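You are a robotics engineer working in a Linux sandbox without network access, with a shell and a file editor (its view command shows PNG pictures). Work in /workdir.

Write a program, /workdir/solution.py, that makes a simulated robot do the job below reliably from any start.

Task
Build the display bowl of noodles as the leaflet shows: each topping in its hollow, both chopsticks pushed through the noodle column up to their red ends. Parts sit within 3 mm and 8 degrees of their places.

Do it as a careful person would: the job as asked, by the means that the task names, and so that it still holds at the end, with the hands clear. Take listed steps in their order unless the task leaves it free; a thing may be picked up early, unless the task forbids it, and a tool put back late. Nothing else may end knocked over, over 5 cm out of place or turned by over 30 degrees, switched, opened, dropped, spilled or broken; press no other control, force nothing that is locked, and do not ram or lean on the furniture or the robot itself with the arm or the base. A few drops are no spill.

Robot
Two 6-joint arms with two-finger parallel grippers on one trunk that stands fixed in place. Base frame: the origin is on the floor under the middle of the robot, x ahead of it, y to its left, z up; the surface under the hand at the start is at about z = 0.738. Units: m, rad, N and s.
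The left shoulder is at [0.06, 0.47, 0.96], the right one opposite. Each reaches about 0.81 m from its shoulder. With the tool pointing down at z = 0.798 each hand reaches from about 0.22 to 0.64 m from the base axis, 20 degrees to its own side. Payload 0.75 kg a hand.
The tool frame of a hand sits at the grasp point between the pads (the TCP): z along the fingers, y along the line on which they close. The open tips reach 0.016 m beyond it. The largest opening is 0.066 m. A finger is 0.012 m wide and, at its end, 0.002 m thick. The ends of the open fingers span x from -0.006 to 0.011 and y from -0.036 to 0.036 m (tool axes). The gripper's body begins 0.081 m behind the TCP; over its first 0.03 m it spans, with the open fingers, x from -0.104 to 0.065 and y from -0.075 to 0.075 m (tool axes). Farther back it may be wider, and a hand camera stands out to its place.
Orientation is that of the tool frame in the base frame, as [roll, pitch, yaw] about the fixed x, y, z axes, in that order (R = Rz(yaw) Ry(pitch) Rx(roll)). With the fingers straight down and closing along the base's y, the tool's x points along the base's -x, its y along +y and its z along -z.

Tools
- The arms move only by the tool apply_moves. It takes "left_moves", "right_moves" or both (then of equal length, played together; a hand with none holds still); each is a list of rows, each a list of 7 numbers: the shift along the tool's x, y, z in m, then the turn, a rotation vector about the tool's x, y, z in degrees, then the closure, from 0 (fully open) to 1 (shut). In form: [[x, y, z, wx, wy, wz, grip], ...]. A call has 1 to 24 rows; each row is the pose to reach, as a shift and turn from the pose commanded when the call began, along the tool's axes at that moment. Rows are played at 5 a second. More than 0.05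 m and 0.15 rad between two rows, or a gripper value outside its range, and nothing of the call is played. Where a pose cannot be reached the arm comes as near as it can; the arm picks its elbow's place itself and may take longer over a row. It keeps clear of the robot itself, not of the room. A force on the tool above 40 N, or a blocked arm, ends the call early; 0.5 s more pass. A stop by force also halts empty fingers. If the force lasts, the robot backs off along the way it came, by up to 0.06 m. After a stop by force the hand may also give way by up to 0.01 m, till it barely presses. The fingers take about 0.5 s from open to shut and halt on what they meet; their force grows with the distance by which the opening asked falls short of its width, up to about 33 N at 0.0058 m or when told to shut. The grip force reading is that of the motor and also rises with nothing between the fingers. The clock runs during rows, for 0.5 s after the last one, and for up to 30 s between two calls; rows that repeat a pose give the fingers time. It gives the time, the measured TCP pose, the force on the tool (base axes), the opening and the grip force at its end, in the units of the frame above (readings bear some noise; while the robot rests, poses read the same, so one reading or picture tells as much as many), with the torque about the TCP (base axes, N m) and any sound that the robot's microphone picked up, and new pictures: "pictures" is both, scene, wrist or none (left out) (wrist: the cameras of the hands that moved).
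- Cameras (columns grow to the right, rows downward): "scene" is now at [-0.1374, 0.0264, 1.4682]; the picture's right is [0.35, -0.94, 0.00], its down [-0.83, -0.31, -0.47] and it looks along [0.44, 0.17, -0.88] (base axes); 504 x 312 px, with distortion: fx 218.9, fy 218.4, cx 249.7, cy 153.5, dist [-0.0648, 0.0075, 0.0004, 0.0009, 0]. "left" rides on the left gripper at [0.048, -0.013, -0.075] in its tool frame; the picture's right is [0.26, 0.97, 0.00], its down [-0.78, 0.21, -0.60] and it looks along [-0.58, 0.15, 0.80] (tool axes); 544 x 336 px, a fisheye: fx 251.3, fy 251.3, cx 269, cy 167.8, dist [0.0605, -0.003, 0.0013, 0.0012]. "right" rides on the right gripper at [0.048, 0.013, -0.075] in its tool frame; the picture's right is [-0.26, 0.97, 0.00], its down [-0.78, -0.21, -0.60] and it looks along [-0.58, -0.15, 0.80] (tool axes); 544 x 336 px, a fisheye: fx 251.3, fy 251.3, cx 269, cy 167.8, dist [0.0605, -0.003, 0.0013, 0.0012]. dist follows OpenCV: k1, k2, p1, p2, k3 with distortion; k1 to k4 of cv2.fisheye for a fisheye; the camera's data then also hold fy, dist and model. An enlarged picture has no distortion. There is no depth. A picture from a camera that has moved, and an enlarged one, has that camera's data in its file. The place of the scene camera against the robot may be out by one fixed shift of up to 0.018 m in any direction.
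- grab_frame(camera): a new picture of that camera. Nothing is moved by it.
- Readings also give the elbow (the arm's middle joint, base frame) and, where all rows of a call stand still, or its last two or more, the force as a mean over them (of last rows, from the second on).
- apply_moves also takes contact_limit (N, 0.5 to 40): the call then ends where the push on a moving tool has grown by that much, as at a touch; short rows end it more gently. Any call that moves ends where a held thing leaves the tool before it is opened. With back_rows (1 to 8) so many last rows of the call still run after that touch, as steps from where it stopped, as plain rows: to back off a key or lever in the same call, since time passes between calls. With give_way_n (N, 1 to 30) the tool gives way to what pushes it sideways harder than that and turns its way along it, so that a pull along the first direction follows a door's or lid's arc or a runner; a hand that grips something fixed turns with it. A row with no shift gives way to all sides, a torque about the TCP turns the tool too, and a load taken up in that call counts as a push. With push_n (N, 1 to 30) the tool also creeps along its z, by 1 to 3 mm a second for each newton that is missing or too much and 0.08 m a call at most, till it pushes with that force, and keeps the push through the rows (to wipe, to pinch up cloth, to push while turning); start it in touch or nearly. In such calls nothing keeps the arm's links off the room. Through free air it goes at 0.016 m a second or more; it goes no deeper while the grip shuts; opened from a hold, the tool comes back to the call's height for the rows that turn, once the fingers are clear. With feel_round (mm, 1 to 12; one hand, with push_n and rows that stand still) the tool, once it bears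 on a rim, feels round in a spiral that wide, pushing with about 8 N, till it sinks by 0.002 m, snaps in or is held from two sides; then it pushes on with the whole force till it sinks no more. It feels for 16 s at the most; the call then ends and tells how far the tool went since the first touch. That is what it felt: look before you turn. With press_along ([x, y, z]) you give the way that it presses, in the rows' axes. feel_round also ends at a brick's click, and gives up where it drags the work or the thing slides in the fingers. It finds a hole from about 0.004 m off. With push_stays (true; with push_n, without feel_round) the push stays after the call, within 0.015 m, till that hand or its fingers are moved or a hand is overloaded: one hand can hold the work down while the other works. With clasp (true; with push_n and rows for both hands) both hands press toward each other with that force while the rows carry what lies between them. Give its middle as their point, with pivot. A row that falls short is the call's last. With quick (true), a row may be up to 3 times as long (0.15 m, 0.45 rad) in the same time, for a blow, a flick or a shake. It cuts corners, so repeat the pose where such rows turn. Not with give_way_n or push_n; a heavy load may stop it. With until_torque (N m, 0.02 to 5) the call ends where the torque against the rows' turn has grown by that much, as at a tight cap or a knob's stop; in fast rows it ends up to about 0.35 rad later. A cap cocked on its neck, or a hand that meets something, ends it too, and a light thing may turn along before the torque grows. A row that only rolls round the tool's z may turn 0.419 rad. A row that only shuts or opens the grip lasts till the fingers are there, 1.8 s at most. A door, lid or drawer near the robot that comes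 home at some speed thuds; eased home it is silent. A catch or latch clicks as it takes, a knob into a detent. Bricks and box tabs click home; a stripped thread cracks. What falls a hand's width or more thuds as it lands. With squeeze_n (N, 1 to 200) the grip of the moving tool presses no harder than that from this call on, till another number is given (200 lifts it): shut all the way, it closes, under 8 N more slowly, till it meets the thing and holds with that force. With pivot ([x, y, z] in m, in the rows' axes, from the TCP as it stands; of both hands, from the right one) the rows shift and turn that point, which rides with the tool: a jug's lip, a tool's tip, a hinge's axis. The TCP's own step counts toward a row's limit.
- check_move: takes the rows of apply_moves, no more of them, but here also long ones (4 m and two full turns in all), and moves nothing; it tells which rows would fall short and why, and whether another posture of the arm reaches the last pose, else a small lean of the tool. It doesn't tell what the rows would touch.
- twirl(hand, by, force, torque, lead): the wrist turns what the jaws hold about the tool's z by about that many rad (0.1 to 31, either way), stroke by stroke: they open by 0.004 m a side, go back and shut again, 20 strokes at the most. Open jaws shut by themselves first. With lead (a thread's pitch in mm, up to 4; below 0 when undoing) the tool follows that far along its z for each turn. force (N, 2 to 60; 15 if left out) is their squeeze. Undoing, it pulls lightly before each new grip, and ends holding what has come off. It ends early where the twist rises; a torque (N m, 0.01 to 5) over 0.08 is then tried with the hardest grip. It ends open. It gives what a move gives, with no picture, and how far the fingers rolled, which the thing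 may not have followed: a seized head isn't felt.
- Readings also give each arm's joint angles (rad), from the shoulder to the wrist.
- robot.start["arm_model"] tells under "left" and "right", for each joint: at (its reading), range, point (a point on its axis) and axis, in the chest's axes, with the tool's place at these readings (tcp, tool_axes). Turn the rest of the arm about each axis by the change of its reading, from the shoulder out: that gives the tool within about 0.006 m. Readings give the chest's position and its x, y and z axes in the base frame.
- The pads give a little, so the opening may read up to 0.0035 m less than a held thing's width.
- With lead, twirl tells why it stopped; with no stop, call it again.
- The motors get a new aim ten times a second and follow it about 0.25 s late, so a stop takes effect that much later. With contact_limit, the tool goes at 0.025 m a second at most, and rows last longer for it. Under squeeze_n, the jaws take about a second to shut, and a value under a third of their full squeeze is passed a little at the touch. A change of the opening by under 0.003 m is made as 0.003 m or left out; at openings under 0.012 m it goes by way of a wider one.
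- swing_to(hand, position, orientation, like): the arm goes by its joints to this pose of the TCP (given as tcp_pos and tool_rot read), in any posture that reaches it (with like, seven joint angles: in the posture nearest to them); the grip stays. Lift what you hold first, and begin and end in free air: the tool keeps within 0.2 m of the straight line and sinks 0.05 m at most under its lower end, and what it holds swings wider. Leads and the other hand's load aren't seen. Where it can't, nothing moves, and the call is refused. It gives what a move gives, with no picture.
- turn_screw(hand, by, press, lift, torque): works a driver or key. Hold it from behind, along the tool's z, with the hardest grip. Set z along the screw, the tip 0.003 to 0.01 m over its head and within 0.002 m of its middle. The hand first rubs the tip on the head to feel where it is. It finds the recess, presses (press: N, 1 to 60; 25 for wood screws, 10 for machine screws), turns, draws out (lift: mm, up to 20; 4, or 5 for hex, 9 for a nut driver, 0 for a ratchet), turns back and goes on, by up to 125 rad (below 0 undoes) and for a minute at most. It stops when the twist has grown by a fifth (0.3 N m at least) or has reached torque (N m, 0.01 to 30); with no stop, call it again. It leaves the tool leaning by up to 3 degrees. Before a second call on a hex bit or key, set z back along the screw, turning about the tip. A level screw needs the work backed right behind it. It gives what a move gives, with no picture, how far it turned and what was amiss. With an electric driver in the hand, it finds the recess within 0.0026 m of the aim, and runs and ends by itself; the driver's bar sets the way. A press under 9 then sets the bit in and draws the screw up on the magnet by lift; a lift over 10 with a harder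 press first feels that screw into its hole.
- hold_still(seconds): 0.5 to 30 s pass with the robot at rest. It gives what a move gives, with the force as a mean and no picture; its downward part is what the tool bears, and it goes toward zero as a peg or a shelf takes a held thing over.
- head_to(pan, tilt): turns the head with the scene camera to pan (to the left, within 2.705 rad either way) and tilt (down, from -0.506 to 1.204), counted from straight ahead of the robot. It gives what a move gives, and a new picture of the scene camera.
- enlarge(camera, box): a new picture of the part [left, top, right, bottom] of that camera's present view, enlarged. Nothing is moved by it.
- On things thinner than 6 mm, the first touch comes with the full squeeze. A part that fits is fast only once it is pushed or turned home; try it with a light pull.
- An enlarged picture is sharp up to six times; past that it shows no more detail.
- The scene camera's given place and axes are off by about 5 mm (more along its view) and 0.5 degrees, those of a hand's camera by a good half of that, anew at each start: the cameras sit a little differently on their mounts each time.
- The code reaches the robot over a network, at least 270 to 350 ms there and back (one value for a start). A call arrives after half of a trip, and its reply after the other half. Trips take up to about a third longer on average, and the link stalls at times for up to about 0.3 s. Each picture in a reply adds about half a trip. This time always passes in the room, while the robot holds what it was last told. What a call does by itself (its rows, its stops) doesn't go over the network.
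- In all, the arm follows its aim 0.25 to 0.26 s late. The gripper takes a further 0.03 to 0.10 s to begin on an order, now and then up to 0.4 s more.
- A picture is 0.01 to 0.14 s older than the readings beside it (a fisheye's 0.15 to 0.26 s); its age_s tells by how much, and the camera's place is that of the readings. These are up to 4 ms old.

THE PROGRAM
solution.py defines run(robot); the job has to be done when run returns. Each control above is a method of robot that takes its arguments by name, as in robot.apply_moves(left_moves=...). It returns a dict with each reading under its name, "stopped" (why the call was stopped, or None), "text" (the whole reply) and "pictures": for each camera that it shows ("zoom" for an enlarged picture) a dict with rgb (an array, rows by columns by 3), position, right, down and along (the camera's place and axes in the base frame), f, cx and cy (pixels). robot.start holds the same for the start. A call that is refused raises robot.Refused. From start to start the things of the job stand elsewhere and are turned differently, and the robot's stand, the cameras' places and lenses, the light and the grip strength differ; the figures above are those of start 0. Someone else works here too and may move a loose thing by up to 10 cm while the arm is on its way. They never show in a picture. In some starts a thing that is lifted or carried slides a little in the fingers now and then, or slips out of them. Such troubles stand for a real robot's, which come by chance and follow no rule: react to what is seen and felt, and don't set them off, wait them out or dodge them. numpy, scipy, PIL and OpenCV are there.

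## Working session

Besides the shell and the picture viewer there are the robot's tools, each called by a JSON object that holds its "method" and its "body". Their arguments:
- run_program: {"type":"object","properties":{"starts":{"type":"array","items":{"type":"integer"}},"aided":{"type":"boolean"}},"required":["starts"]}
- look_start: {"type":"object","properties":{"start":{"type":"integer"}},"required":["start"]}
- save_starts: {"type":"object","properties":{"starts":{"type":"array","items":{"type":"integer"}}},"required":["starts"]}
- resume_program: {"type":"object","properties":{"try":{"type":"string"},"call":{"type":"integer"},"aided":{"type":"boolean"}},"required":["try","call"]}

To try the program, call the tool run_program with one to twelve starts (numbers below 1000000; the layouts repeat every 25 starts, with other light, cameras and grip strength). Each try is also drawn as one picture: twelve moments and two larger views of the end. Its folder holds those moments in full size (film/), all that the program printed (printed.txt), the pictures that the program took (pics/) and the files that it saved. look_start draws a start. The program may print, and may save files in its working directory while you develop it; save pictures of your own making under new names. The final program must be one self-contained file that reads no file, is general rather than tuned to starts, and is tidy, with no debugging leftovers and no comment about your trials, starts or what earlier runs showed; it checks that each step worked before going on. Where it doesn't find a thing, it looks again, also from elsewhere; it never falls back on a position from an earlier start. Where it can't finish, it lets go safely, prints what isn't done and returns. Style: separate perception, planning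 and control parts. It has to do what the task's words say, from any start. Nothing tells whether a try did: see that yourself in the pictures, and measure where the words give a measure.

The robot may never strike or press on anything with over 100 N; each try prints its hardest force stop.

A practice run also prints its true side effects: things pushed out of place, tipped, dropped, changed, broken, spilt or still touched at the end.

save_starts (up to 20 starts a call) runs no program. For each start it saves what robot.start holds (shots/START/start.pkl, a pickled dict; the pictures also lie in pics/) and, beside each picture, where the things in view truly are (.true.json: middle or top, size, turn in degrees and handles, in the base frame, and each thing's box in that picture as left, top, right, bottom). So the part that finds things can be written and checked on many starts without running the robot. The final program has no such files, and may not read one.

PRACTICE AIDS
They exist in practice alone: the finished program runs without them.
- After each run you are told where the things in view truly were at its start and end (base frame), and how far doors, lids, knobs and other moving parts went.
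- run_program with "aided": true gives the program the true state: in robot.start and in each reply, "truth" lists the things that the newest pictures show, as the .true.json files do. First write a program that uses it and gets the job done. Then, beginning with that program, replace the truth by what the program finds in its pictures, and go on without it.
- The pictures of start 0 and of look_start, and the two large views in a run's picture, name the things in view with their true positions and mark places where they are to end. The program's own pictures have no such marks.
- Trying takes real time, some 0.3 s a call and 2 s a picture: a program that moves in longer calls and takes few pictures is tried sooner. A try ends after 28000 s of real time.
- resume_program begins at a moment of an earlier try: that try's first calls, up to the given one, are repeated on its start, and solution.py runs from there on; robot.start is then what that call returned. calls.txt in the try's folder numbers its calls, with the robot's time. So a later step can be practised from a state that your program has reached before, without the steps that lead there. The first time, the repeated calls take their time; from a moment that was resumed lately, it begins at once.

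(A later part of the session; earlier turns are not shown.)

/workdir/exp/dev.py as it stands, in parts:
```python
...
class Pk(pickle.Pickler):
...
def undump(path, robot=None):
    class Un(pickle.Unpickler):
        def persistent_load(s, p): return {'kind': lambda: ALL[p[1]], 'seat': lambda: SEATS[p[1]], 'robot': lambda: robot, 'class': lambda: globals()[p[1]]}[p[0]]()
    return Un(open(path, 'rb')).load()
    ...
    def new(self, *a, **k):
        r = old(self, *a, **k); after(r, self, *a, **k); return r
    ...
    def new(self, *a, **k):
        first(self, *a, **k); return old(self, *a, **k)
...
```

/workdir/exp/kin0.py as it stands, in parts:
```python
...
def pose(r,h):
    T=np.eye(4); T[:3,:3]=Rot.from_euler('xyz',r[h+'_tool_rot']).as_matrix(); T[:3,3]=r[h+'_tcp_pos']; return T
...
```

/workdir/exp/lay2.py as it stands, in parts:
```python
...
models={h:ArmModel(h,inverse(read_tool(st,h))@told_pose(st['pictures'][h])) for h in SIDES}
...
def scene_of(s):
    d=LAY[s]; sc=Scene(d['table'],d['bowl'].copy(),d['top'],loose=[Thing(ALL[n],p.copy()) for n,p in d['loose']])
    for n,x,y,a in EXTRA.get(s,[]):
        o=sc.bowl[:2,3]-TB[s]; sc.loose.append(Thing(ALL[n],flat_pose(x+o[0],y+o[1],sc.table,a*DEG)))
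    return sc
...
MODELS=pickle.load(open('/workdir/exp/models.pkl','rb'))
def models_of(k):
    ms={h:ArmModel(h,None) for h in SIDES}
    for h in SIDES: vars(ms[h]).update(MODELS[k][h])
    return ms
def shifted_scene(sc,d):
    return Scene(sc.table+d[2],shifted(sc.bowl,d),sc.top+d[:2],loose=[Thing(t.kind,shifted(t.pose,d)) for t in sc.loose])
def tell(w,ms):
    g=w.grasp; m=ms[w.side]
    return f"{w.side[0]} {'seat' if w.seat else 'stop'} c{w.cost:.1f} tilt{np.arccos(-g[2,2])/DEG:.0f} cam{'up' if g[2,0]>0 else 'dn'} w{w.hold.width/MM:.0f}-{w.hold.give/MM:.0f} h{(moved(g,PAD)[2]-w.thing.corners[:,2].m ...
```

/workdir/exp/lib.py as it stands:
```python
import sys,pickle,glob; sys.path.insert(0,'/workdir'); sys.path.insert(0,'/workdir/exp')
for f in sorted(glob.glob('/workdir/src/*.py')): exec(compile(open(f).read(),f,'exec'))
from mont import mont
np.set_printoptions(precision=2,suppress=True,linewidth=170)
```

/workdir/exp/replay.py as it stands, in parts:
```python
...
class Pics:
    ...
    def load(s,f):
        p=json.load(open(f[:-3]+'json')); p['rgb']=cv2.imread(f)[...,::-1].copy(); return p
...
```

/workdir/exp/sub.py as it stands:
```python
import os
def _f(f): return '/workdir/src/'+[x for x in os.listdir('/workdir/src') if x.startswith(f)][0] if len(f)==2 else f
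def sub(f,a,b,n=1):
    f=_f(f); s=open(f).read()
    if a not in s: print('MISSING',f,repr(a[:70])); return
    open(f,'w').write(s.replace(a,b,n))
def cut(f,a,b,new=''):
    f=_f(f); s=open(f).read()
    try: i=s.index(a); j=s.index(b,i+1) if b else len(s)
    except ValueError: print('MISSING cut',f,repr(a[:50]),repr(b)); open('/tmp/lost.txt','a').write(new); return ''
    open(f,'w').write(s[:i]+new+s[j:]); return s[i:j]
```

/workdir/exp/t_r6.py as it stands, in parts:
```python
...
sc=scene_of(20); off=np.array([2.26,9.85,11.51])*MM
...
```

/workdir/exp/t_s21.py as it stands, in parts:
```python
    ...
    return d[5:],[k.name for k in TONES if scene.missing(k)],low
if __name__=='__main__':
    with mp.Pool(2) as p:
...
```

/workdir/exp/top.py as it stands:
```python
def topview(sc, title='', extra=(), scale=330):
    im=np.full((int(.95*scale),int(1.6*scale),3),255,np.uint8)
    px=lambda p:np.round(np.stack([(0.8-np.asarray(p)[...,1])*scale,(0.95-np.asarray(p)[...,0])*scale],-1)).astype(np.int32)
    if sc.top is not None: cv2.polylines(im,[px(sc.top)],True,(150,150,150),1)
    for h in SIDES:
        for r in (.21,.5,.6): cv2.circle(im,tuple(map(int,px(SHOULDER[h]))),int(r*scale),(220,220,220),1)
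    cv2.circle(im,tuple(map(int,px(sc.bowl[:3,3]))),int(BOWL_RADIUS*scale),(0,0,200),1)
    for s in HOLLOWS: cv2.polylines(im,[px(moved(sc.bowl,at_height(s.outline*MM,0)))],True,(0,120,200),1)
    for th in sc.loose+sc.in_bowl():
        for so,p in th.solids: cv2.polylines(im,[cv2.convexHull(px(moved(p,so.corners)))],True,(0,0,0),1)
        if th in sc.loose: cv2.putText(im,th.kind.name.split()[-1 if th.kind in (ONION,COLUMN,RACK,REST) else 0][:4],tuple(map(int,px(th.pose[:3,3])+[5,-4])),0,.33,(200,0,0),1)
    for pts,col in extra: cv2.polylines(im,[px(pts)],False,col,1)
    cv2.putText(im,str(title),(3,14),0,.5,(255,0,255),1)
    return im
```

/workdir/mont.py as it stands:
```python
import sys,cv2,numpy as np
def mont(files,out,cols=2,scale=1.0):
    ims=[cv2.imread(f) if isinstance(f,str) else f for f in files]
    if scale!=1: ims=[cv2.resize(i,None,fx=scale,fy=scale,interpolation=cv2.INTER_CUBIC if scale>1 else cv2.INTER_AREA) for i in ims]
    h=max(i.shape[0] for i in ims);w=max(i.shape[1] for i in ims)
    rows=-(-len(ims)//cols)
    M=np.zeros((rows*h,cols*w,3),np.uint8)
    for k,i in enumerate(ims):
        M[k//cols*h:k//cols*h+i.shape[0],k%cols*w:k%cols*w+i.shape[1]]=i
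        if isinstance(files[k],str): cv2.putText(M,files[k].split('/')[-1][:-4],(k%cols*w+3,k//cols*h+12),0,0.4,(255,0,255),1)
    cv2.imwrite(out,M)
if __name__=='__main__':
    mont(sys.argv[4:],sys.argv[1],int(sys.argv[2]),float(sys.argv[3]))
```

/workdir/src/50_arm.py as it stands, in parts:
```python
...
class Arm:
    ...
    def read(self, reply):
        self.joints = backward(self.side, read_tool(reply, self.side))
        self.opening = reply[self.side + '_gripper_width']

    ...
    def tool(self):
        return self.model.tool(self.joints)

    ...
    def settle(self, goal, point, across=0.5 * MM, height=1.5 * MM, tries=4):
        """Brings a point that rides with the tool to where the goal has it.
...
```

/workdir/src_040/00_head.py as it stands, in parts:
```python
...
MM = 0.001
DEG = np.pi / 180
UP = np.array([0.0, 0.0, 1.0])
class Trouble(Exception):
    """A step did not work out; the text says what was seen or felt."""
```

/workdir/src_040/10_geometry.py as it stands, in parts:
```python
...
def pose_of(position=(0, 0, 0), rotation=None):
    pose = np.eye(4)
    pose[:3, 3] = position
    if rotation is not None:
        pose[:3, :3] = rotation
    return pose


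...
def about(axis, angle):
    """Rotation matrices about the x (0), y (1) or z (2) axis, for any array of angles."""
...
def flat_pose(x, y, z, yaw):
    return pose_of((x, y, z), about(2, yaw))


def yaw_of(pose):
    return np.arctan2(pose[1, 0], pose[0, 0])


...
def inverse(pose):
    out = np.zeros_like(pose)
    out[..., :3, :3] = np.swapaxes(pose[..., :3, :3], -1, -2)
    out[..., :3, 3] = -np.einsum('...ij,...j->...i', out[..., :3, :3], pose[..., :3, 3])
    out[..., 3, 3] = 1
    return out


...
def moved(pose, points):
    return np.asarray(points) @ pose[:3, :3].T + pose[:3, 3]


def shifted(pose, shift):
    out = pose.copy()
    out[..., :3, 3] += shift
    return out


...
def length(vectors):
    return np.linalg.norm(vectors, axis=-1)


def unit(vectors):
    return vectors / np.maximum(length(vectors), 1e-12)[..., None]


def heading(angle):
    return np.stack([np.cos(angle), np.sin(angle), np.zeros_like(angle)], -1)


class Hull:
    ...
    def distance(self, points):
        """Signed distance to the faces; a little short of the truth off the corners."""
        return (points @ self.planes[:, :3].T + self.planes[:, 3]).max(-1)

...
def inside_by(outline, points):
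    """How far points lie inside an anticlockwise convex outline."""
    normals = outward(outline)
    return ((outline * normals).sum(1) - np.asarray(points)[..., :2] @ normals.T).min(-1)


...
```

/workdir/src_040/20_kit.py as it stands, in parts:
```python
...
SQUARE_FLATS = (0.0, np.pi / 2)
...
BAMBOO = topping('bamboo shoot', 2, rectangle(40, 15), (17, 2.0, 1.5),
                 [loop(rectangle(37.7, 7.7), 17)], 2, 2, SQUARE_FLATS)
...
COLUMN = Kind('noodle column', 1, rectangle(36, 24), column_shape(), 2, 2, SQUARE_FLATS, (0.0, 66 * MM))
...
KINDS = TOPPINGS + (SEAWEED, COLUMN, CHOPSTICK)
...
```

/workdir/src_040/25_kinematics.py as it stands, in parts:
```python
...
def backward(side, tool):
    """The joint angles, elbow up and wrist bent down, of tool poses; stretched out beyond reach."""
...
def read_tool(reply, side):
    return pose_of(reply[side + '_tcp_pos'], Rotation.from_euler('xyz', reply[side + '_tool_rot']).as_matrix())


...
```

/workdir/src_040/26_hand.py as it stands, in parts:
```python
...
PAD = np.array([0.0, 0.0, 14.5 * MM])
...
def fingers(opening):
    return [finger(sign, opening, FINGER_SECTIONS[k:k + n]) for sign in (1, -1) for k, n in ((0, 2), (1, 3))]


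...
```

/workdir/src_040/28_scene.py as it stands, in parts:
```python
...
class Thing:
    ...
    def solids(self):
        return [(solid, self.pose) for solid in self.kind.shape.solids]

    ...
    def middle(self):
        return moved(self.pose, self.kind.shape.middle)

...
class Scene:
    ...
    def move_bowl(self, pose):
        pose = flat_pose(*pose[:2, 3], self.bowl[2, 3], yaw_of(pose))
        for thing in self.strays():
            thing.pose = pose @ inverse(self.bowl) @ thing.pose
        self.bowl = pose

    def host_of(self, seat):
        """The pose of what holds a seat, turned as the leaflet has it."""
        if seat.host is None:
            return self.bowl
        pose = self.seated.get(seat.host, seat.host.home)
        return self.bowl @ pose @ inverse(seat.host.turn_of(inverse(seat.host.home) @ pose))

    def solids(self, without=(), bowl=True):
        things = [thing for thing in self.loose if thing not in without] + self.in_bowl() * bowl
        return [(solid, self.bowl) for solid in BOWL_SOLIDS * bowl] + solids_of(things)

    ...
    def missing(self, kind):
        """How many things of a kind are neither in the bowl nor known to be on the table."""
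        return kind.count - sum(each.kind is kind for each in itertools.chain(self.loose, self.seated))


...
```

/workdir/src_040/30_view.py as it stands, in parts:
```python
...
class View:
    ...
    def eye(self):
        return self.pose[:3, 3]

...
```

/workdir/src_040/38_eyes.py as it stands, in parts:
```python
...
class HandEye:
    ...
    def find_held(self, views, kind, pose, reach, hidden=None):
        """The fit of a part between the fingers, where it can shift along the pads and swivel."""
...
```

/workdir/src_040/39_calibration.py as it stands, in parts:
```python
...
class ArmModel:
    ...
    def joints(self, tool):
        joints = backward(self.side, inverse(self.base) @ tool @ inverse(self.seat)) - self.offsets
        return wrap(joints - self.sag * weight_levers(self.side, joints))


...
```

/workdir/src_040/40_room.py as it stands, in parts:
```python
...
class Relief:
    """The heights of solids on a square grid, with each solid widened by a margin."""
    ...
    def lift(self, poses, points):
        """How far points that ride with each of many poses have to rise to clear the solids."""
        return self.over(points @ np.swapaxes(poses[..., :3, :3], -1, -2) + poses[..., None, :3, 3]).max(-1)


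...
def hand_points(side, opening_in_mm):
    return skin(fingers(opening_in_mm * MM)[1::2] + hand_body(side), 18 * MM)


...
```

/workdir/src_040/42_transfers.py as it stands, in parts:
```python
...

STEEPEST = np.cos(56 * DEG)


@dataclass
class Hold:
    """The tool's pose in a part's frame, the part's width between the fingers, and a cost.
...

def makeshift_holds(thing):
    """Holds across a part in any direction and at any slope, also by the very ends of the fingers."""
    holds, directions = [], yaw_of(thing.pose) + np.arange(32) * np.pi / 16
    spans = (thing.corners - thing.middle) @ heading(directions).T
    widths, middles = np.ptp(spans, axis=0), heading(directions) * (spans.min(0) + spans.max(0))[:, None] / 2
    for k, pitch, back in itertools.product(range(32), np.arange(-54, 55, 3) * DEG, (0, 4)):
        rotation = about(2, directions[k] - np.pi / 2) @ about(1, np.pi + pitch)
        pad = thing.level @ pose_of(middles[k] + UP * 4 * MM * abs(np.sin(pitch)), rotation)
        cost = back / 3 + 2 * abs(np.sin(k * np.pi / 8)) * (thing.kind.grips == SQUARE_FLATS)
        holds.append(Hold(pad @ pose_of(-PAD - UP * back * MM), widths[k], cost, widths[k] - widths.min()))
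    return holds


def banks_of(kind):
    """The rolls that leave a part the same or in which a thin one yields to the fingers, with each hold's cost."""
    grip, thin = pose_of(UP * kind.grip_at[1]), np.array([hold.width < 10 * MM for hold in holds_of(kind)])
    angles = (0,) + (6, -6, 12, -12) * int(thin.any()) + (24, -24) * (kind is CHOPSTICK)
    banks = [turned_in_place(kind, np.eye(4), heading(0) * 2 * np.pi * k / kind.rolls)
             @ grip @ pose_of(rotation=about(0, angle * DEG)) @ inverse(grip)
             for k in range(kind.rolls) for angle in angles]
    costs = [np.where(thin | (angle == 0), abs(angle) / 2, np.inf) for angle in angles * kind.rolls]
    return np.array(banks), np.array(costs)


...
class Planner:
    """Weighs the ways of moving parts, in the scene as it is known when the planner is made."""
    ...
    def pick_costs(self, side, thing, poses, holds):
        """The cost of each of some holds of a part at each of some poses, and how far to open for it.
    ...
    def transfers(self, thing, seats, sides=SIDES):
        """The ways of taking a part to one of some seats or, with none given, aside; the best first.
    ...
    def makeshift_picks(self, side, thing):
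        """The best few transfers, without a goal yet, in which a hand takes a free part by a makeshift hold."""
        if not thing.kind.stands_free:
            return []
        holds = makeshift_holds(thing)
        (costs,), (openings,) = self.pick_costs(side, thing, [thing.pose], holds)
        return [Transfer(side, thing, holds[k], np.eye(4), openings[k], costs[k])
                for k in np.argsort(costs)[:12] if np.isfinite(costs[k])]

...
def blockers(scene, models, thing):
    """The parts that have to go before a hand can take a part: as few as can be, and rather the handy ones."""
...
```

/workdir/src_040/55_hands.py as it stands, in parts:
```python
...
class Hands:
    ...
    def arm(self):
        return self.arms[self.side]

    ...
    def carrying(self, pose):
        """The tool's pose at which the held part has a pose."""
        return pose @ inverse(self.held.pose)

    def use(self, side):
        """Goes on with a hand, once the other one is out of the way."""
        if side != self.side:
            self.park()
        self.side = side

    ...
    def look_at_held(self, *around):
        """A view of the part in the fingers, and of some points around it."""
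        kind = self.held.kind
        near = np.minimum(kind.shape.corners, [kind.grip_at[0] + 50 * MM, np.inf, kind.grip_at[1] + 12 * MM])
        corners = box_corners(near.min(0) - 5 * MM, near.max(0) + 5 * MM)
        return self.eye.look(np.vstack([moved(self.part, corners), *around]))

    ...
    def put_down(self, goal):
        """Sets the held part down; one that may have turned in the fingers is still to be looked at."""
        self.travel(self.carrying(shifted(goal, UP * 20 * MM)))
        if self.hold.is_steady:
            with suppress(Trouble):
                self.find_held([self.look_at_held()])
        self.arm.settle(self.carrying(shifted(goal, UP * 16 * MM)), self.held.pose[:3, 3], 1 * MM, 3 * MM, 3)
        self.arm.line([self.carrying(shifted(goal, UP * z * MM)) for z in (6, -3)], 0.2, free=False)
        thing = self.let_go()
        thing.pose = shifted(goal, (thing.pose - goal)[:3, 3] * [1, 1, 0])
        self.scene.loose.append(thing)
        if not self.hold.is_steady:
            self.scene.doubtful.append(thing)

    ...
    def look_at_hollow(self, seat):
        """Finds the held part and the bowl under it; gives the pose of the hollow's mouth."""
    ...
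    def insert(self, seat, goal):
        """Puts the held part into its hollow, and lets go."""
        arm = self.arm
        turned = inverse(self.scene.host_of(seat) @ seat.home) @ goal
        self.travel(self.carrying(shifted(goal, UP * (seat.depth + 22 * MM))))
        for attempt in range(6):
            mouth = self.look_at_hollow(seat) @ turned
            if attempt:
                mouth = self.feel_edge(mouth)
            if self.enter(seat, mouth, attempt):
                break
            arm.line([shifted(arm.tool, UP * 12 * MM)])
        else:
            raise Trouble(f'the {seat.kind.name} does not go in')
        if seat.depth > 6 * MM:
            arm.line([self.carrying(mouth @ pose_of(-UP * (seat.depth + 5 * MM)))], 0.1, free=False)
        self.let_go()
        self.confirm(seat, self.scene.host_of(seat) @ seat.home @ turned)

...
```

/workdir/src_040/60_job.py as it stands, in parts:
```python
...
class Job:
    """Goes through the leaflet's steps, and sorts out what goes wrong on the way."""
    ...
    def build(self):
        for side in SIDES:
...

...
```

```bash
cd /workdir; cp src_040/50_arm.py src/50_arm.py; cat > exp/t_q5.py <<'E'
exec(open('/workdir/exp/devlib.py').read())
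n,job,_=undump('runs/041_start23/snap31.pkl'); sc=job.scene; m=job.hands.models['right']
col=[t for t in sc.loose if t.kind is COLUMN][0]; print(col.middle)
log=pickle.load(open('runs/041_start23/log.pkl','rb'))
for n,name,k,r in log:
    if 57<=n<=62:
        T=m.tool(backward('right',read_tool(r,'right')))
        print(n, round(Relief(sc.solids(),sc.table,T[:3,3],.28,4*MM,2*MM).lift(T,hand_points('right',16))*1e3))
E
python3 exp/t_q5.py; sed -n 60,68p src/20_kit.py; cat exp/t_r6.py
```

```text
[ 0.35 -0.14  0.82]
57 -19
58 -18
59 37
60 44
61 46
62 43
    def radius(self):
        return length(self.outline).max() * MM

    @property
    def stands_free(self):
        """Whether it is a part that needs no holder."""
        return bool(self.grips) and not self.rest


exec(open('/workdir/exp/lay2.py').read())
sc=scene_of(20); off=np.array([2.26,9.85,11.51])*MM
sc.bowl=flat_pose(.36,.03,sc.bowl[2,3],-82*DEG); sc=shifted_scene(sc,-off); sc.loose=[t for t in sc.loose if t.kind not in TOPPINGS[:-1]+(COLUMN,)]
th=[t for t in sc.loose if t.kind is BUTTER][0]; print(th.middle*1e3,yaw_of(th.pose)/DEG)
for t in sc.loose:
    if t.kind is CHOPSTICK: print('tip',t.corners[t.corners[:,1].argmax()]*1e3, t.distance(th.middle)*1e3)
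P=Planner(sc,models); holds=makeshift_holds(th)
for side in SIDES:
    m=models[side]; T=np.array([th.pose@h.tool for h in holds]); pc=posture_costs(m,T); rows=[]
    for k in np.flatnonzero(np.isfinite(pc)):
        h=holds[k]; t=T[k:k+1]; op=round(h.width/MM)+9; coarse,*fine=P.reliefs(th,th.middle)
        hl=coarse.lift(t,hand_points(side,op))[0]/MM; fl=fine[-1].lift(t,fingertip_points(op))[0]/MM
        rows.append((round(max(hl+4.8,fl+1.5),1),f"w{h.width/MM:.0f} tilt {np.arccos(-t[0,2,2])/DEG:.0f} az {np.arctan2(t[0,1,2],t[0,0,2])/DEG:.0f} cam{'up' if t[0,2,0]>0 else 'dn'} hand {hl:.0f} tips {fl:.0f}"))
    print(side,len(rows),*sorted(rows)[:5],sep='\n')
print([tell(w,models) for t in sc.loose if t.kind is CHOPSTICK for w in P.transfers(t,[])[:1]])
```

```bash
cd /workdir; python3 - <<'E'
exec(open('/workdir/exp/sub.py').read())
cut('42','def makeshift_holds(thing):','def banks_of','''def makeshift_holds(thing, risky):
    """Low holds across a part in any direction and at any slope, best with the fingers' ends past its middle.

    The risky ones fall short of the corners that they shut on, so that the part may shoot away.
    """
    holds, directions = [], yaw_of(thing.pose) + np.arange(32) * np.pi / 16
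    spans = (thing.corners - thing.middle) @ heading(directions).T
    widths, middles = np.ptp(spans, axis=0), heading(directions) * (spans.min(0) + spans.max(0))[:, None] / 2
    for k, pitch, past in itertools.product(range(32), np.arange(-54, 55, 3) * DEG, (5, 0, -5)):
        skew = abs(np.sin(k * np.pi / 8)) * (thing.kind.grips == SQUARE_FLATS)
        if risky or past >= 0 or skew < 0.8:
            rotation = about(2, directions[k] - np.pi / 2) @ about(1, np.pi + pitch)
            pad = pose_of(middles[k] + np.r_[rotation[:2, 2] * past, -1.5] * MM, rotation)
            cost = 2 * skew + (5 - past) / 3
            holds.append(Hold(thing.level @ pad @ pose_of(-PAD), widths[k], cost, widths[k] - widths.min()))
    return holds


''')
sub('42','holds = makeshift_holds(thing)','holds = makeshift_holds(thing, self.scene.cramped.count(thing) > 2)')
sub('55','''    def use(self, side):''','''    def has_room(self, pose):
        """Whether the hand, as the part now sits in it, is clear of all things with the part at a pose."""
        relief = Relief(self.scene.solids(), self.scene.table, pose[:3, 3], 0.28, 4 * MM, 2 * MM)
        return relief.lift(self.carrying(pose), hand_points(self.side, round(self.arm.opening / MM))) < 1 * MM

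    def use(self, side):''')
sub('55','''                self.find_held([self.look_at_held()])
        self.arm.settle(''','''                self.find_held([self.look_at_held()])
        if not self.has_room(goal):
            self.held.pose = inverse(self.hold.tool)
        self.arm.settle(''')
sub('55','''            mouth = self.look_at_hollow(seat) @ turned
''','''            mouth = self.look_at_hollow(seat) @ turned
            if not self.has_room(self.scene.host_of(seat) @ seat.home @ turned):
                raise Trouble(f'the {seat.kind.name} has turned in the fingers')
''')
E
grep -n "SQUARE_FLATS" src/20_kit.py | head; ls -t exp/*.py | head -20 | tr '\n' ' '; cat exp/t_r5.py; cat exp/mock.py
```

```text
83:SQUARE_FLATS = (0.0, np.pi / 2)
90:                 [loop(rectangle(37.7, 7.7), 17)], 2, 2, SQUARE_FLATS)
93:              1, 1, SQUARE_FLATS, grip_at=(-3.9 * MM, 9.0 * MM))
97:                [loop(ring(r, 12) + at, 15) for at in PALE_RINGS for r in (3.55, 1.9)], 4, 1, SQUARE_FLATS)
99:                 [], 4, 4, SQUARE_FLATS, grip_at=(0.0, 9.5 * MM), rolls=2)
107:    [bevelled(rectangle(42, 4), 68, 1.5, 1, 1)]), 2, 2, SQUARE_FLATS, (0.0, 34 * MM), 4 * MM, 2)
108:COLUMN = Kind('noodle column', 1, rectangle(36, 24), column_shape(), 2, 2, SQUARE_FLATS, (0.0, 66 * MM))
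exp/t_q5.py exp/x14.py exp/t_q4.py exp/t_q3.py exp/t_q2.py exp/t_q1.py exp/t_r6.py exp/t_r5.py exp/lay2.py exp/mkmodels.py exp/t_r4.py exp/t_r3.py exp/x13.py exp/t_r2.py exp/replay.py exp/t_r1.py exp/mklay.py exp/x12.py exp/t_s21.py exp/mock.py exec(open('/workdir/exp/lay2.py').read())
sc0=scene_of(20); b=max([t for t in sc0.loose if t.kind is BAMBOO],key=lambda t:t.pose[0,3])
off=np.r_[b.pose[:2,3]-[.6875,-.1005],sc0.table-.748]; print(off*1e3)
sc0.bowl=flat_pose(.36,.03,sc0.bowl[2,3],-82*DEG); sc0.loose=[t for t in sc0.loose if t.kind is not COLUMN]
for k in range(24):
    ms=models_of(k); p=np.array([.66,-.06,.748]); sc=shifted_scene(sc0,moved(ms['right'].base,p)-p-off); out=[]
    for kind in (BAMBOO,BUTTER):
        if kind is BUTTER: sc.loose=[t for t in sc.loose if t.kind not in TOPPINGS[:-1]]
        th=max([t for t in sc.loose if t.kind is kind],key=lambda t:t.pose[0,3]); t0=time.time()
        ws=Planner(sc,ms).transfers(th,sc.open_seats([kind])[:1])
        out.append((tell(ws[0],ms) if ws else 'NONE '+str([t.kind.name for t in blockers(sc,ms,th)]))+f' n{len(ws)} t{time.time()-t0:.1f}')
    print(k,' | '.join(out))
# kinematic mock: real head pictures of a survey log, stubbed wrist perception (crash test only)
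import os,sys; os.makedirs('/tmp/mock',exist_ok=True); os.system('rm -f /tmp/mock/*'); os.chdir('/tmp/mock')
exec(open('/workdir/exp/lib.py').read())
S=int(sys.argv[1]); log=pickle.load(open(f'/workdir/runs/010_start{S}/log.pkl','rb'))
def pics(tag): return [list(e[2]['pictures'].values())[0] for e in log if tag in (e[2].get('tag'),e[-1] if isinstance(e[-1],str) else 0) and e[2].get('pictures')]
class Mock:
    class Refused(Exception): pass
    def __init__(s): s.start=log[0][2]; s.T={}; s.w={h:.066 for h in SIDES}; s.t=0; s.width=0; s.M=mosaic(View(pics('raw')[-1]),pics('tile'))
    def rep(s,**k):
        r=dict(stopped=None,time=round(s.t),**k)
        for h,T in s.T.items(): r.update({h+'_tcp_pos':T[:3,3],h+'_tool_rot':Rotation.from_matrix(T[:3,:3]).as_euler('xyz'),h+'_gripper_width':s.w[h],h+'_force':[0,0,0]})
        return r
    def swing_to(s,hand,position,orientation): s.T[hand]=pose_of(position,Rotation.from_euler('xyz',orientation).as_matrix()); return s.rep()
    def head_to(s,**k): return s.rep()
    hold_still=check_move=head_to
    def grab_frame(s,camera): return s.rep(pictures={camera:pics('raw')[-1]})
    def enlarge(s,camera,box):
        if camera!='scene': return s.rep(pictures={'zoom':pics('finger')[0]})
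        w=View(pics('raw')[-1]); r=w.rays(np.reshape(box,(2,2)).astype(float)); r=r[:,:2]/r[:,2:]; f=504/(r[1,0]-r[0,0]); c=-r[0]*f
        g=np.stack(np.meshgrid(np.arange(504),np.arange(313)),-1); p={k:v for k,v in pics('raw')[-1].items() if k in('position','right','down','along')}
        return s.rep(pictures={'zoom':dict(p,rgb=s.M.colours((g-c)/f*s.M.focal+s.M.centre).clip(0,255).astype(np.uint8),f=f,cx=c[0],cy=c[1])})
    def apply_moves(s,pictures=None,**k):
        for h in SIDES:
            if h+'_moves' in k:
                R=np.array(k[h+'_moves']); assert len(R)<=24 and np.isfinite(R).all(); P=[np.eye(4)]+[step_pose(r[:6]*[1,1,1,DEG,DEG,DEG]) for r in R]
                D=np.array([step_between(a,b) for a,b in zip(P,P[1:])]); assert length(D[:,:3]).max()<.05 and length(D[:,3:]).max()<.15
                s.T[h]=s.T[h]@P[-1]; s.w[h]=s.width if R[-1,6]==1 else .066*(1-R[-1,6]); s.t+=.85+.2*len(R)
        return s.rep()
lag=lambda side,j,w:0*j
def stub(n,f):
    old=getattr(HandEye,n); cnt=[0]
    def new(*a,**k):
        cnt[0]+=1
        if cnt[0]%7==1: old(*a,**k)
        return f(*a,**k)
    setattr(HandEye,n,new)
stub('find_fingers',lambda e:True); stub('find_bowl',lambda e,v,n,sc,*a:Fit(sc.bowl,50)); stub('find_lying',lambda e,v,t,*a,**k:Fit(t.pose,.9))
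stub('find_held',lambda e,v,k,p,*a:Fit(p,.9))
_a,_b=find_seated,find_askew
find_seated=lambda v,s,p,h:(_a(v,s,p,h),Fit(p,.9))[1]; find_askew=lambda v,t,h:(t.kind is FISH and _b(v,t,h),Fit(t.pose,.9))[1]
find_column=lambda v,sc,*a:sc.bowl@SOCKET.home; find_threaded=lambda v,sc,h:Fit(h,.9); Head.track_bowl=lambda *a:True
Head.find_bowl=lambda h,sc,*a:h.look(moved(sc.bowl,at_height(ring(.15),0))); Hands.inspect=lambda h,t:(setattr(h.scene,'unseen',h.scene.unseen[:0]),[])[1]
find_fallen=lambda v,s,sc:Fit(s.pose,.9)
m=Mock(); exec(open('/workdir/exp/dev.py').read()); exec(open('/workdir/exp/%s.py'%(sys.argv[2:]+['x4'])[0]).read())
before(Hands,'pick',lambda h,t:setattr(m,'width',t.hold.width-.001)); before(Hands,'drag',lambda h,t:setattr(m,'width',.008))
snap=keep=drawn=lambda *a:None
run(m); os.system('tail -25 trace.txt | cut -c1-200')
```

```bash
cd /workdir; cat > exp/sim.py <<'E'
# whole job with perfect hands: tests the planning alone. usage: sim.py seed moved(0/1) starts...
import sys,io,contextlib
exec(open('/workdir/exp/lay2.py').read())
class Fake:
    def __init__(s,sc,ms,rng): s.scene,s.models,s.rng=sc,ms,rng; s.head=s.arm=s; s.tool=np.eye(4); s.log=[]; s.noodles=None
    def calibrate(s,*a): pass
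    free=park=check_seats=examine=find_bowl=calibrate
    def survey(s,sc): return 0
    def approach(s,t): s.tool=t.grasp
    def pick(s,t): s.t=t; s.scene.loose.remove(t.thing); s.log.append((t.cost,t.seat is not None,t.thing.kind.name.split()[0]+' '+tell(t,s.models)))
    def put_down(s,g): s.scene.loose.append(Thing(s.t.thing.kind,g))
    def insert(s,seat,g): s.scene.seated[seat]=inverse(s.scene.bowl)@g; q=s.models[s.t.side].joints(g@s.t.hold.tool)[1]; s.log[-1]+=(round(float(q),3),)
    def thread(s,seat): s.scene.seated[seat]=inverse(s.scene.bowl)@s.scene.host_of(seat)@seat.home
    def drag(s,st): s.scene.move_bowl(st.poses[-1]@flat_pose(*s.rng.normal(0,.008,2),0,s.rng.normal(0,.07))); s.log.append((0,False,'drag'))
def play(k,seed,shift,verbose=False):
    rng=np.random.default_rng(seed*1000+k); sc=scene_of(k); ms=models_of(rng.integers(len(MODELS)))
    p=np.array([.5,0,sc.table]); sc=shifted_scene(sc,(moved(ms['right'].base,p)+moved(ms['left'].base,p))/4-p/2)
    if any(sc.missing(kind) for kind in KINDS): return print(k,'incomplete')
    note=''
    if shift:
        for _ in range(200):
            t=rng.choice([t for t in sc.loose if t.kind.stands_free]); new=Thing(t.kind,shifted(t.pose,heading(rng.uniform(0,7))*rng.uniform(.04,.1)))
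            if inside_by(sc.top,new.middle)>.04 and length((new.middle-sc.bowl[:3,3])[:2])>.17 and min(x.distance(new.middle) for x in sc.loose if x is not t)>t.kind.radius+.01: t.pose=new.pose; note=f'{t.kind.name} -> {np.round(t.middle[:2],2)}'; break
    job=Job.__new__(Job); job.hands=H=Fake(sc,ms,rng); job.scene=sc; job.in_doubt=False; job.charts=[]; job.bowl_brought_to=None; job.search=lambda: None
    out=io.StringIO(); t0=time.time(); res='ok'
    try:
        with contextlib.redirect_stdout(out): job.build()
    except Trouble as e: res=f'FAILED {e}'
    hard=[f'{l[2]} {l[3:]}' for l in H.log if l[1] and (l[0]>9 or l[3:] and l[3]>1.165) or l[0]>15 or verbose]
    print(k,k%25,res,note,f'moves {len(H.log)} again {out.getvalue().count("Looking")} bowl',np.round(sc.bowl[:2,3],2),round(yaw_of(sc.bowl)/DEG),f'{time.time()-t0:.0f}s',*hard,sep=' ' if not verbose else '\n',flush=True)
if __name__=='__main__':
    for k in map(int,sys.argv[3:]): play(k,int(sys.argv[1]),int(sys.argv[2]))
E
python3 -c "
import pickle; print(sorted(pickle.load(open('exp/layouts.pkl','rb'))))"; export OMP_NUM_THREADS=1 OPENBLAS_NUM_THREADS=1; (for s in 1 2 3; do timeout 500 python3 exp/sim.py $s 0 20; done) & (for s in 1 2 3; do timeout 500 python3 exp/sim.py $s 0 69; done); wait
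```

```text
[0, 1, 2, 3, 4, 5, 6, 7, 8, 9, 11, 12, 13, 19, 20, 21, 22, 23, 24, 37, 38, 39, 40, 41, 42, 43, 44, 50, 51, 52, 53, 54, 55, 56, 57, 58, 59, 60, 61, 62, 63, 64, 65, 66, 69]
69 19 ok  moves 24 again 0 bowl [0.31 0.11] -78 12s
69 19 ok  moves 24 again 0 bowl [0.31 0.11] -75 12s
69 19 ok  moves 23 again 0 bowl [0.33 0.1 ] -74 12s
20 20 FAILED the parts do not stay in their places  moves 3 again 50 bowl [0.35 0.04] -88 102s
20 20 ok  moves 27 again 3 bowl [0.34 0.03] -76 23s bamboo r stop c31.5 tilt48 camdn w43-28 h7 q1=1.188 () sweetcorn r stop c15.8 tilt27 camup w42-1 h6 q1=1.187 () butter r stop c22.5 tilt48 camdn w22-6 h7 q1=1.208 ()
20 20 ok  moves 27 again 3 bowl [0.36 0.03] -87 23s bamboo r stop c32.0 tilt48 camdn w43-28 h7 q1=1.198 () butter l stop c22.2 tilt48 camdn w22-6 h7 q1=1.183 ()
```

```bash
cd /workdir; for s in 20 45 70; do grep -A3 "picked bamboo.*None\|picked butter.*None" runs/040_start$s/trace.txt | grep -v "let go\|^--" | sed 's/   */ /g' | cut -c1-90 | head -7; done; cat > exp/t_q6.py <<'E'
exec(open('/workdir/exp/lay2.py').read())
def table(P,th,side='right'):
  directions = yaw_of(th.pose) + np.arange(32) * np.pi / 16
  spans = (th.corners - th.middle) @ heading(directions).T; widths=np.ptp(spans,axis=0)
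  par=list(itertools.product(range(32), [p for p in np.arange(-54, 55, 3) if abs(p)>30], (4,0,-4),(-1.5,2,5.5)))
  holds=[]
  for k,p,past,h in par:
    R=about(2, directions[k]-np.pi/2)@about(1,np.pi+p*DEG)
    holds.append(Hold(th.level @ pose_of((unit(R[:,2]*[1,1,0])*past+UP*h)*MM, R) @ pose_of(-PAD), widths[k]))
  (c,),(o,)=P.pick_costs(side,th,[th.pose],holds)
  best={}
  for (k,p,past,h),x in zip(par,c):
    if np.isfinite(x): key=(min(k%16,16-k%16)*11,h); best[key]=max(best.get(key,-9),past)
  return ' '.join(f'{k[0]}/h{k[1]}:{v}' for k,v in sorted(best.items()))
sc0=scene_of(20); b=max([t for t in sc0.loose if t.kind is BAMBOO],key=lambda t:t.pose[0,3])
off=np.r_[b.pose[:2,3]-[.6875,-.1005],sc0.table-.748]; print(off*1e3)
sc0.bowl=flat_pose(.36,.03,sc0.bowl[2,3],-82*DEG); sc0.loose=[t for t in sc0.loose if t.kind is not COLUMN]
for k in range(0,24,2):
    ms=models_of(k); p=np.array([.66,-.06,.748]); sc=shifted_scene(sc0,moved(ms['right'].base,p)-p-off)
    th=max([t for t in sc.loose if t.kind is BAMBOO],key=lambda t:t.pose[0,3])
    print(k,table(Planner(sc,ms),th),' || ',table(Planner(replace(sc,loose=[t for t in sc.loose if t is th or t.kind not in KINDS]),ms),th))
E
OMP_NUM_THREADS=1 python3 exp/t_q6.py | cut -c1-330
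```

```text
[126] picked bamboo shoot w 39.1 cost 21.9 pitch -48 bank 0 None
[126] put down (510.0 -405.0 759.5) tilt 0
[133] EXAMINE bamboo shoot (510.7 -404.2 768.0) [440, 178]
[459] picked butter cube w 14.7 cost 21.5 pitch 45 bank 0 None
[459] put down (450.0 -420.0 759.5) tilt 0
[467] EXAMINE butter cube (449.5 -419.8 767.5) [440, 327]
[159] picked bamboo shoot w 38.9 cost 22.9 pitch -45 bank 0 None
[159] put down (450.0 -390.0 746.2) tilt 0
[167] EXAMINE bamboo shoot (451.4 -390.0 754.7) [410, 175]
[493] picked butter cube w 15.2 cost 25.5 pitch -51 bank 0 None
[493] put down (480.0 -360.0 746.2) tilt 0
[499] EXAMINE butter cube (481.8 -358.8 754.2) [410, 193]
[166] picked bamboo shoot w 38.7 cost 21.6 pitch -48 bank 0 None
[166] put down (450.0 -405.0 756.7) tilt 0
[173] EXAMINE bamboo shoot (451.8 -404.6 765.2) [384, 225]
[ 2.26  9.85 11.51]
0 0/h-1.5:-4 0/h2:0 0/h5.5:4 11/h2:0 11/h5.5:4 22/h2:0 22/h5.5:4 33/h5.5:0  ||  0/h-1.5:-4 0/h2:0 0/h5.5:4 11/h-1.5:4 11/h2:4 11/h5.5:4 22/h-1.5:4 22/h2:4 22/h5.5:4 33/h-1.5:4 33/h2:4 33/h5.5:4
2 0/h-1.5:-4 0/h2:0 0/h5.5:4 11/h2:0 11/h5.5:4 22/h2:0 22/h5.5:4 33/h5.5:-4  ||  0/h-1.5:-4 0/h2:0 0/h5.5:4 11/h-1.5:4 11/h2:4 11/h5.5:4 22/h-1.5:4 22/h2:4 22/h5.5:4 33/h-1.5:4 33/h2:4 33/h5.5:4
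4 0/h2:-4 0/h5.5:0 11/h-1.5:-4 11/h2:-4 11/h5.5:4 22/h2:-4 22/h5.5:4 33/h5.5:-4  ||  0/h2:-4 0/h5.5:0 11/h-1.5:0 11/h2:4 11/h5.5:4 22/h-1.5:0 22/h2:4 22/h5.5:4 33/h-1.5:0 33/h2:4 33/h5.5:4
6 0/h5.5:0 11/h-1.5:-4 11/h2:-4 11/h5.5:4 22/h2:-4 22/h5.5:4 33/h5.5:-4  ||  0/h5.5:0 11/h-1.5:0 11/h2:0 11/h5.5:4 22/h-1.5:0 22/h2:0 22/h5.5:4 33/h-1.5:0 33/h2:4 33/h5.5:4
8 0/h2:-4 0/h5.5:0 11/h-1.5:-4 11/h2:-4 11/h5.5:4 22/h2:-4 22/h5.5:4 33/h5.5:-4  ||  0/h2:-4 0/h5.5:0 11/h-1.5:0 11/h2:0 11/h5.5:4 22/h-1.5:0 22/h2:0 22/h5.5:4 33/h-1.5:0 33/h2:4 33/h5.5:4
10 0/h5.5:0 11/h2:-4 11/h5.5:4 22/h2:-4 22/h5.5:4 33/h5.5:-4  ||  0/h-1.5:-4 0/h2:-4 0/h5.5:0 11/h-1.5:0 11/h2:4 11/h5.5:4 22/h-1.5:4 22/h2:4 22/h5.5:4 33/h-1.5:4 33/h2:4 33/h5.5:4
12 0/h-1.5:-4 0/h2:-4 0/h5.5:4 11/h-1.5:-4 11/h2:-4 11/h5.5:4 22/h2:-4 22/h5.5:4 33/h5.5:-4  ||  0/h-1.5:-4 0/h2:-4 0/h5.5:4 11/h-1.5:0 11/h2:4 11/h5.5:4 22/h-1.5:4 22/h2:4 22/h5.5:4 33/h-1.5:0 33/h2:4 33/h5.5:4
14 0/h-1.5:-4 0/h2:-4 0/h5.5:4 11/h2:-4 11/h5.5:4 22/h2:-4 22/h5.5:4 33/h5.5:-4  ||  0/h-1.5:-4 0/h2:-4 0/h5.5:4 11/h-1.5:4 11/h2:4 11/h5.5:4 22/h-1.5:4 22/h2:4 22/h5.5:4 33/h-1.5:4 33/h2:4 33/h5.5:4
16 0/h2:-4 0/h5.5:0 11/h2:-4 11/h5.5:4 22/h2:-4 22/h5.5:4 33/h5.5:-4  ||  0/h2:-4 0/h5.5:0 11/h-1.5:0 11/h2:0 11/h5.5:4 22/h-1.5:4 22/h2:4 22/h5.5:4 33/h-1.5:0 33/h2:4 33/h5.5:4
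18 0/h-1.5:-4 0/h2:-4 0/h5.5:4 11/h2:0 11/h5.5:4 22/h2:0 22/h5.5:4 33/h5.5:0  ||  0/h-1.5:-4 0/h2:-4 0/h5.5:4 11/h-1.5:4 11/h2:4 11/h5.5:4 22/h-1.5:4 22/h2:4 22/h5.5:4 33/h-1.5:4 33/h2:4 33/h5.5:4
20 0/h2:-4 0/h5.5:0 11/h-1.5:-4 11/h2:-4 11/h5.5:4 22/h2:-4 22/h5.5:4 33/h5.5:-4  ||  0/h2:-4 0/h5.5:0 11/h-1.5:0 11/h2:0 11/h5.5:4 22/h-1.5:0 22/h2:0 22/h5.5:4 33/h-1.5:0 33/h2:4 33/h5.5:4
22 0/h-1.5:-4 0/h2:0 0/h5.5:4 11/h2:0 11/h5.5:4 22/h2:0 22/h5.5:4 33/h5.5:-4  ||  0/h-1.5:-4 0/h2:0 0/h5.5:4 11/h-1.5:4 11/h2:4 11/h5.5:4 22/h-1.5:4 22/h2:4 22/h5.5:4 33/h-1.5:4 33/h2:4 33/h5.5:4
```

```bash
cd /workdir; python3 - <<'E'
exec(open('/workdir/exp/sub.py').read())
cut('42','def makeshift_holds(thing, risky):','def banks_of','''def makeshift_holds(thing, least_purchase):
    """Holds across a part in any direction and at any slope, also by the very ends of the fingers.

    The purchase is how far the fingers reach past the flanks that would glance off them and shoot the part away.
    """
    holds, corners = [], thing.corners - thing.middle
    directions = yaw_of(thing.pose) + np.arange(32) * np.pi / 16
    spans = corners @ heading(directions).T
    widths, middles = np.ptp(spans, axis=0), heading(directions) * (spans.min(0) + spans.max(0))[:, None] / 2
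    for k, pitch in itertools.product(range(32), np.arange(-54, 55, 3) * DEG):
        rotation = about(2, directions[k] - np.pi / 2) @ about(1, np.pi + pitch)
        ahead = heading(directions[k] + np.copysign(np.pi / 2, pitch))
        depths, skew = corners @ ahead, abs(np.sin(k * np.pi / 8)) * (thing.kind.grips == SQUARE_FLATS)
        flanks_end = max(depths[(way * spans[:, k] - PAD_FRICTION * depths).argmax()] for way in (1, -1))
        for past, height in itertools.product(np.array([5, 0, -5]) * abs(np.sin(pitch)), (-1.5, 2, 5.5)):
            purchase = (past + 3 - 0.7 * height) * MM - flanks_end
            if purchase > least_purchase:
                pad = thing.level @ pose_of(middles[k] + (ahead * past + UP * height) * MM, rotation)
                cost = 2 * skew + max(4 - purchase / (2 * MM), 0) + np.hypot(past, height) / 4
                holds.append(Hold(pad @ pose_of(-PAD), widths[k], cost, widths[k] - widths.min()))
    return holds


''')
sub('42','holds = makeshift_holds(thing, self.scene.cramped.count(thing) > 2)','holds = makeshift_holds(thing, 3.5 * MM if self.scene.cramped.count(thing) < 3 else 0)')
sub('42','STEEPEST = np.cos(56 * DEG)\n','STEEPEST = np.cos(56 * DEG)\nPAD_FRICTION = 0.78\n')
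E
export OMP_NUM_THREADS=1 OPENBLAS_NUM_THREADS=1; python3 - <<'E'
exec(open('/workdir/exp/lib.py').read())
for p in (-.7,.7):
    R=about(2,1-np.pi/2)@about(1,np.pi+p); print(unit(R[:,2]*[1,1,0]),heading(1+np.copysign(np.pi/2,p)))
E
sed -i 's/res=f.FAILED {e}.$/res=f"FAILED {out.getvalue().splitlines()[-1:]}"/' exp/sim.py;  (for s in 1 2 3 4; do timeout 250 python3 exp/sim.py $s 0 20; done) & (for s in 5 6 7 8; do timeout 250 python3 exp/sim.py $s 0 20; done); wait
```

```text
[ 0.84 -0.54 -0.  ] [ 0.84 -0.54  0.  ]
[-0.84  0.54 -0.  ] [-0.84  0.54  0.  ]
20 20 ok  moves 24 again 1 bowl [0.36 0.05] -80 21s bamboo r stop c20.2 tilt45 camdn w40-25 h7 q1=1.207 () butter r stop c25.3 tilt45 camdn w23-7 h7 q1=1.175 ()
20 20 ok  moves 27 again 2 bowl [0.37 0.03] -82 30s bamboo r stop c22.9 tilt45 camup w42-27 h14 q1=1.192 () sweetcorn r seat c9.6 tilt40 camdn w41-0 h11 q1=1.177 (0.75,) butter r stop c26.4 tilt48 camdn w22-6 h7 q1=1.193 ()
20 20 ok  moves 25 again 4 bowl [0.37 0.03] -90 33s bamboo r stop c32.1 tilt45 camdn w42-27 h11 q1=1.207 () sweetcorn r seat c10.3 tilt40 camdn w41-0 h11 q1=1.195 (0.851,) butter r stop c28.1 tilt51 camdn w22-6 h10 q1=1.202 ()
20 20 ok  moves 24 again 1 bowl [0.37 0.05] -85 21s bamboo r stop c17.8 tilt42 camup w40-25 h14 q1=1.197 () egg l seat c9.0 tilt40 camdn w36-0 h12 q1=1.082 (1.098,) butter r stop c29.2 tilt42 camdn w22-6 h10 q1=1.194 ()
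20 20 FAILED ['Looking again: the bamboo shoot cannot be taken as it lies.']  moves 3 again 50 bowl [0.35 0.04] -88 165s
20 20 ok  moves 27 again 2 bowl [0.37 0.04] -91 28s bamboo r stop c31.0 tilt51 camdn w43-28 h11 q1=1.200 () butter r stop c30.9 tilt48 camdn w22-6 h10 q1=1.206 ()
20 20 ok  moves 26 again 4 bowl [0.36 0.03] -85 32s bamboo r stop c34.6 tilt51 camdn w43-28 h11 q1=1.187 () butter r stop c32.2 tilt51 camdn w22-6 h10 q1=1.199 ()
20 20 ok  moves 24 again 1 bowl [0.37 0.05] -81 18s bamboo r stop c18.2 tilt45 camdn w40-25 h11 q1=1.209 () egg l seat c9.3 tilt30 camdn w36-0 h11 q1=1.196 (1.092,) butter r stop c29.2 tilt42 camdn w22-6 h10 q1=1.201 ()
```

```bash
cd /workdir; export OMP_NUM_THREADS=1 OPENBLAS_NUM_THREADS=1; cat > exp/t_q7.py <<'E'
__name__='x'
exec(open('/workdir/exp/sim.py').read())
_s=open('/workdir/exp/t_q6.py').read(); exec(_s[_s.index('def table'):_s.index('sc0=')])
_fill=Job.fill
def fill(job,seat):
    sc=job.scene; ms=job.hands.models
    if len(sc.cramped)>7:
        for th in set(sc.cramped):
            print(th.kind.name,th.middle,file=sys.stderr)
            print(table(Planner(replace(sc,loose=[t for t in sc.loose if t is th or t.kind not in KINDS]),ms),th)[:200],'|',[t.kind.name for t in blockers(sc,ms,th)],file=sys.stderr)
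            for b in blockers(sc,ms,th): print(b.kind.name,b.middle,len(Planner(sc,ms).transfers(b,[])),[t.kind.name for t in blockers(sc,ms,b)],file=sys.stderr)
            print('in arm frame',moved(inverse(ms['right'].base),th.middle)*1e3,file=sys.stderr)
        sys.exit()
    _fill(job,seat)
Job.fill=fill
play(int(sys.argv[3]),int(sys.argv[1]),int(sys.argv[2]))
E
python3 exp/t_q7.py 1 0 20
```

```text
bamboo shoot [ 0.68 -0.1   0.77]
22/h2:-4 22/h5.5:0 | []
in arm frame [699.19 -82.59 769.77]
```

```bash
cd /workdir; export OMP_NUM_THREADS=1 OPENBLAS_NUM_THREADS=1; L="50 51 52 53 54 55 56 57 58 59 60 61 62 63 64 65 66 42 43 69 21 22 23 24"; echo $L > exp/L; python3 exp/sim.py 1 0 $L > /tmp/s1.txt 2>&1 & python3 exp/sim.py 2 0 $L > /tmp/s2.txt 2>&1; wait; cat /tmp/s1.txt /tmp/s2.txt | awk 'NF>13 || $3!="ok"' | sort -k2,2n | cut -c1-260; cat /tmp/s1.txt /tmp/s2.txt | wc -l
```

```text
57 7 ok  moves 20 again 0 bowl [0.35 0.03] -75 15s bamboo r seat c13.9 tilt50 camdn w15-0 h12 q1=1.168 (0.848,)
57 7 ok  moves 20 again 0 bowl [0.36 0.03] -77 13s bamboo r seat c13.9 tilt50 camdn w15-0 h12 q1=1.166 (0.853,)
59 9 ok  moves 23 again 0 bowl [0.36 0.01] -81 12s bamboo r stop c16.9 tilt50 camdn w40-0 h12 q1=1.169 ()
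63 13 ok  moves 26 again 0 bowl [0.35 0.03] -79 15s seaweed l seat c9.5 tilt40 camup w4-0 h34 q1=1.196 (0.572,)
64 14 ok  moves 21 again 1 bowl [0.35 0.03] -83 19s seaweed l stop c33.7 tilt40 camup w42-0 h57 q1=0.702 () seaweed l seat c14.2 tilt50 camdn w42-0 h2 q1=0.948 (0.806,)
21 21 ok  moves 21 again 0 bowl [0.35 0.03] -94 13s bamboo r seat c10.6 tilt40 camdn w15-0 h11 q1=1.209 (0.945,)
22 22 ok  moves 23 again 0 bowl [0.37 0.03] -85 13s fish l seat c9.1 tilt40 camdn w29-0 h11 q1=1.197 (0.989,)
23 23 ok  moves 25 again 0 bowl [0.39 0.05] -86 18s chopstick r seat c10.9 tilt32 camdn w8-0 h3 q1=1.106 ()
23 23 ok  moves 25 again 0 bowl [0.4  0.06] -85 18s chopstick r seat c10.6 tilt32 camdn w8-0 h3 q1=1.086 ()
24 24 ok  moves 26 again 1 bowl [0.37 0.04] -77 25s sweetcorn r stop c24.8 tilt54 camdn w42-1 h13 q1=1.208 ()
24 24 ok  moves 26 again 2 bowl [0.33 0.02] -84 24s sweetcorn r stop c17.1 tilt42 camdn w41-0 h9 q1=1.194 ()
48
```

```bash
cd /workdir; export OMP_NUM_THREADS=1 OPENBLAS_NUM_THREADS=1; grep -h "not where it was" runs/0{27,30,35,40}_*/trace.txt runs/036_*/printed.txt | sort | uniq -c; ls -d runs/0{27,30,35,36,40}_* | wc -l; (for s in 4 5 6 7 8 9 10 11 12 13 14 15; do python3 exp/sim.py $s 0 69 44 ; done) > /tmp/s1.txt 2>&1 & python3 exp/sim.py 3 1 $(cat exp/L) > /tmp/s2.txt 2>&1; wait; cat /tmp/s1.txt | awk 'NF>13 || $3!="ok"' | cut -c1-200; wc -l /tmp/s1.txt;  grep -v "again 0" /tmp/s2.txt | cut -c1-250
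```

```text
      1 Looking again: the bamboo shoot is not where it was.
      1 Looking again: the butter cube is not where it was.
      1 Looking again: the chopstick is not where it was.
      5 Looking again: the egg half is not where it was.
      1 Looking again: the pork slice is not where it was.
      1 Looking again: the seaweed sheet is not where it was.
      1 Looking again: the spring onion is not where it was.
52
44 19 ok  moves 25 again 0 bowl [0.32 0.11] -73 13s bamboo r stop c17.5 tilt0 camdn w15-0 h9 q1=0.410 () bamboo r seat c12.5 tilt50 camdn w40-0 h12 q1=0.804 (1.155,)
69 19 ok  moves 24 again 0 bowl [0.32 0.13] -76 13s bamboo r seat c9.6 tilt40 camdn w40-0 h11 q1=0.606 (1.124,)
69 19 ok  moves 24 again 0 bowl [0.31 0.11] -79 15s bamboo r seat c10.0 tilt40 camdn w40-0 h11 q1=0.514 (1.126,)
24 /tmp/s1.txt
```

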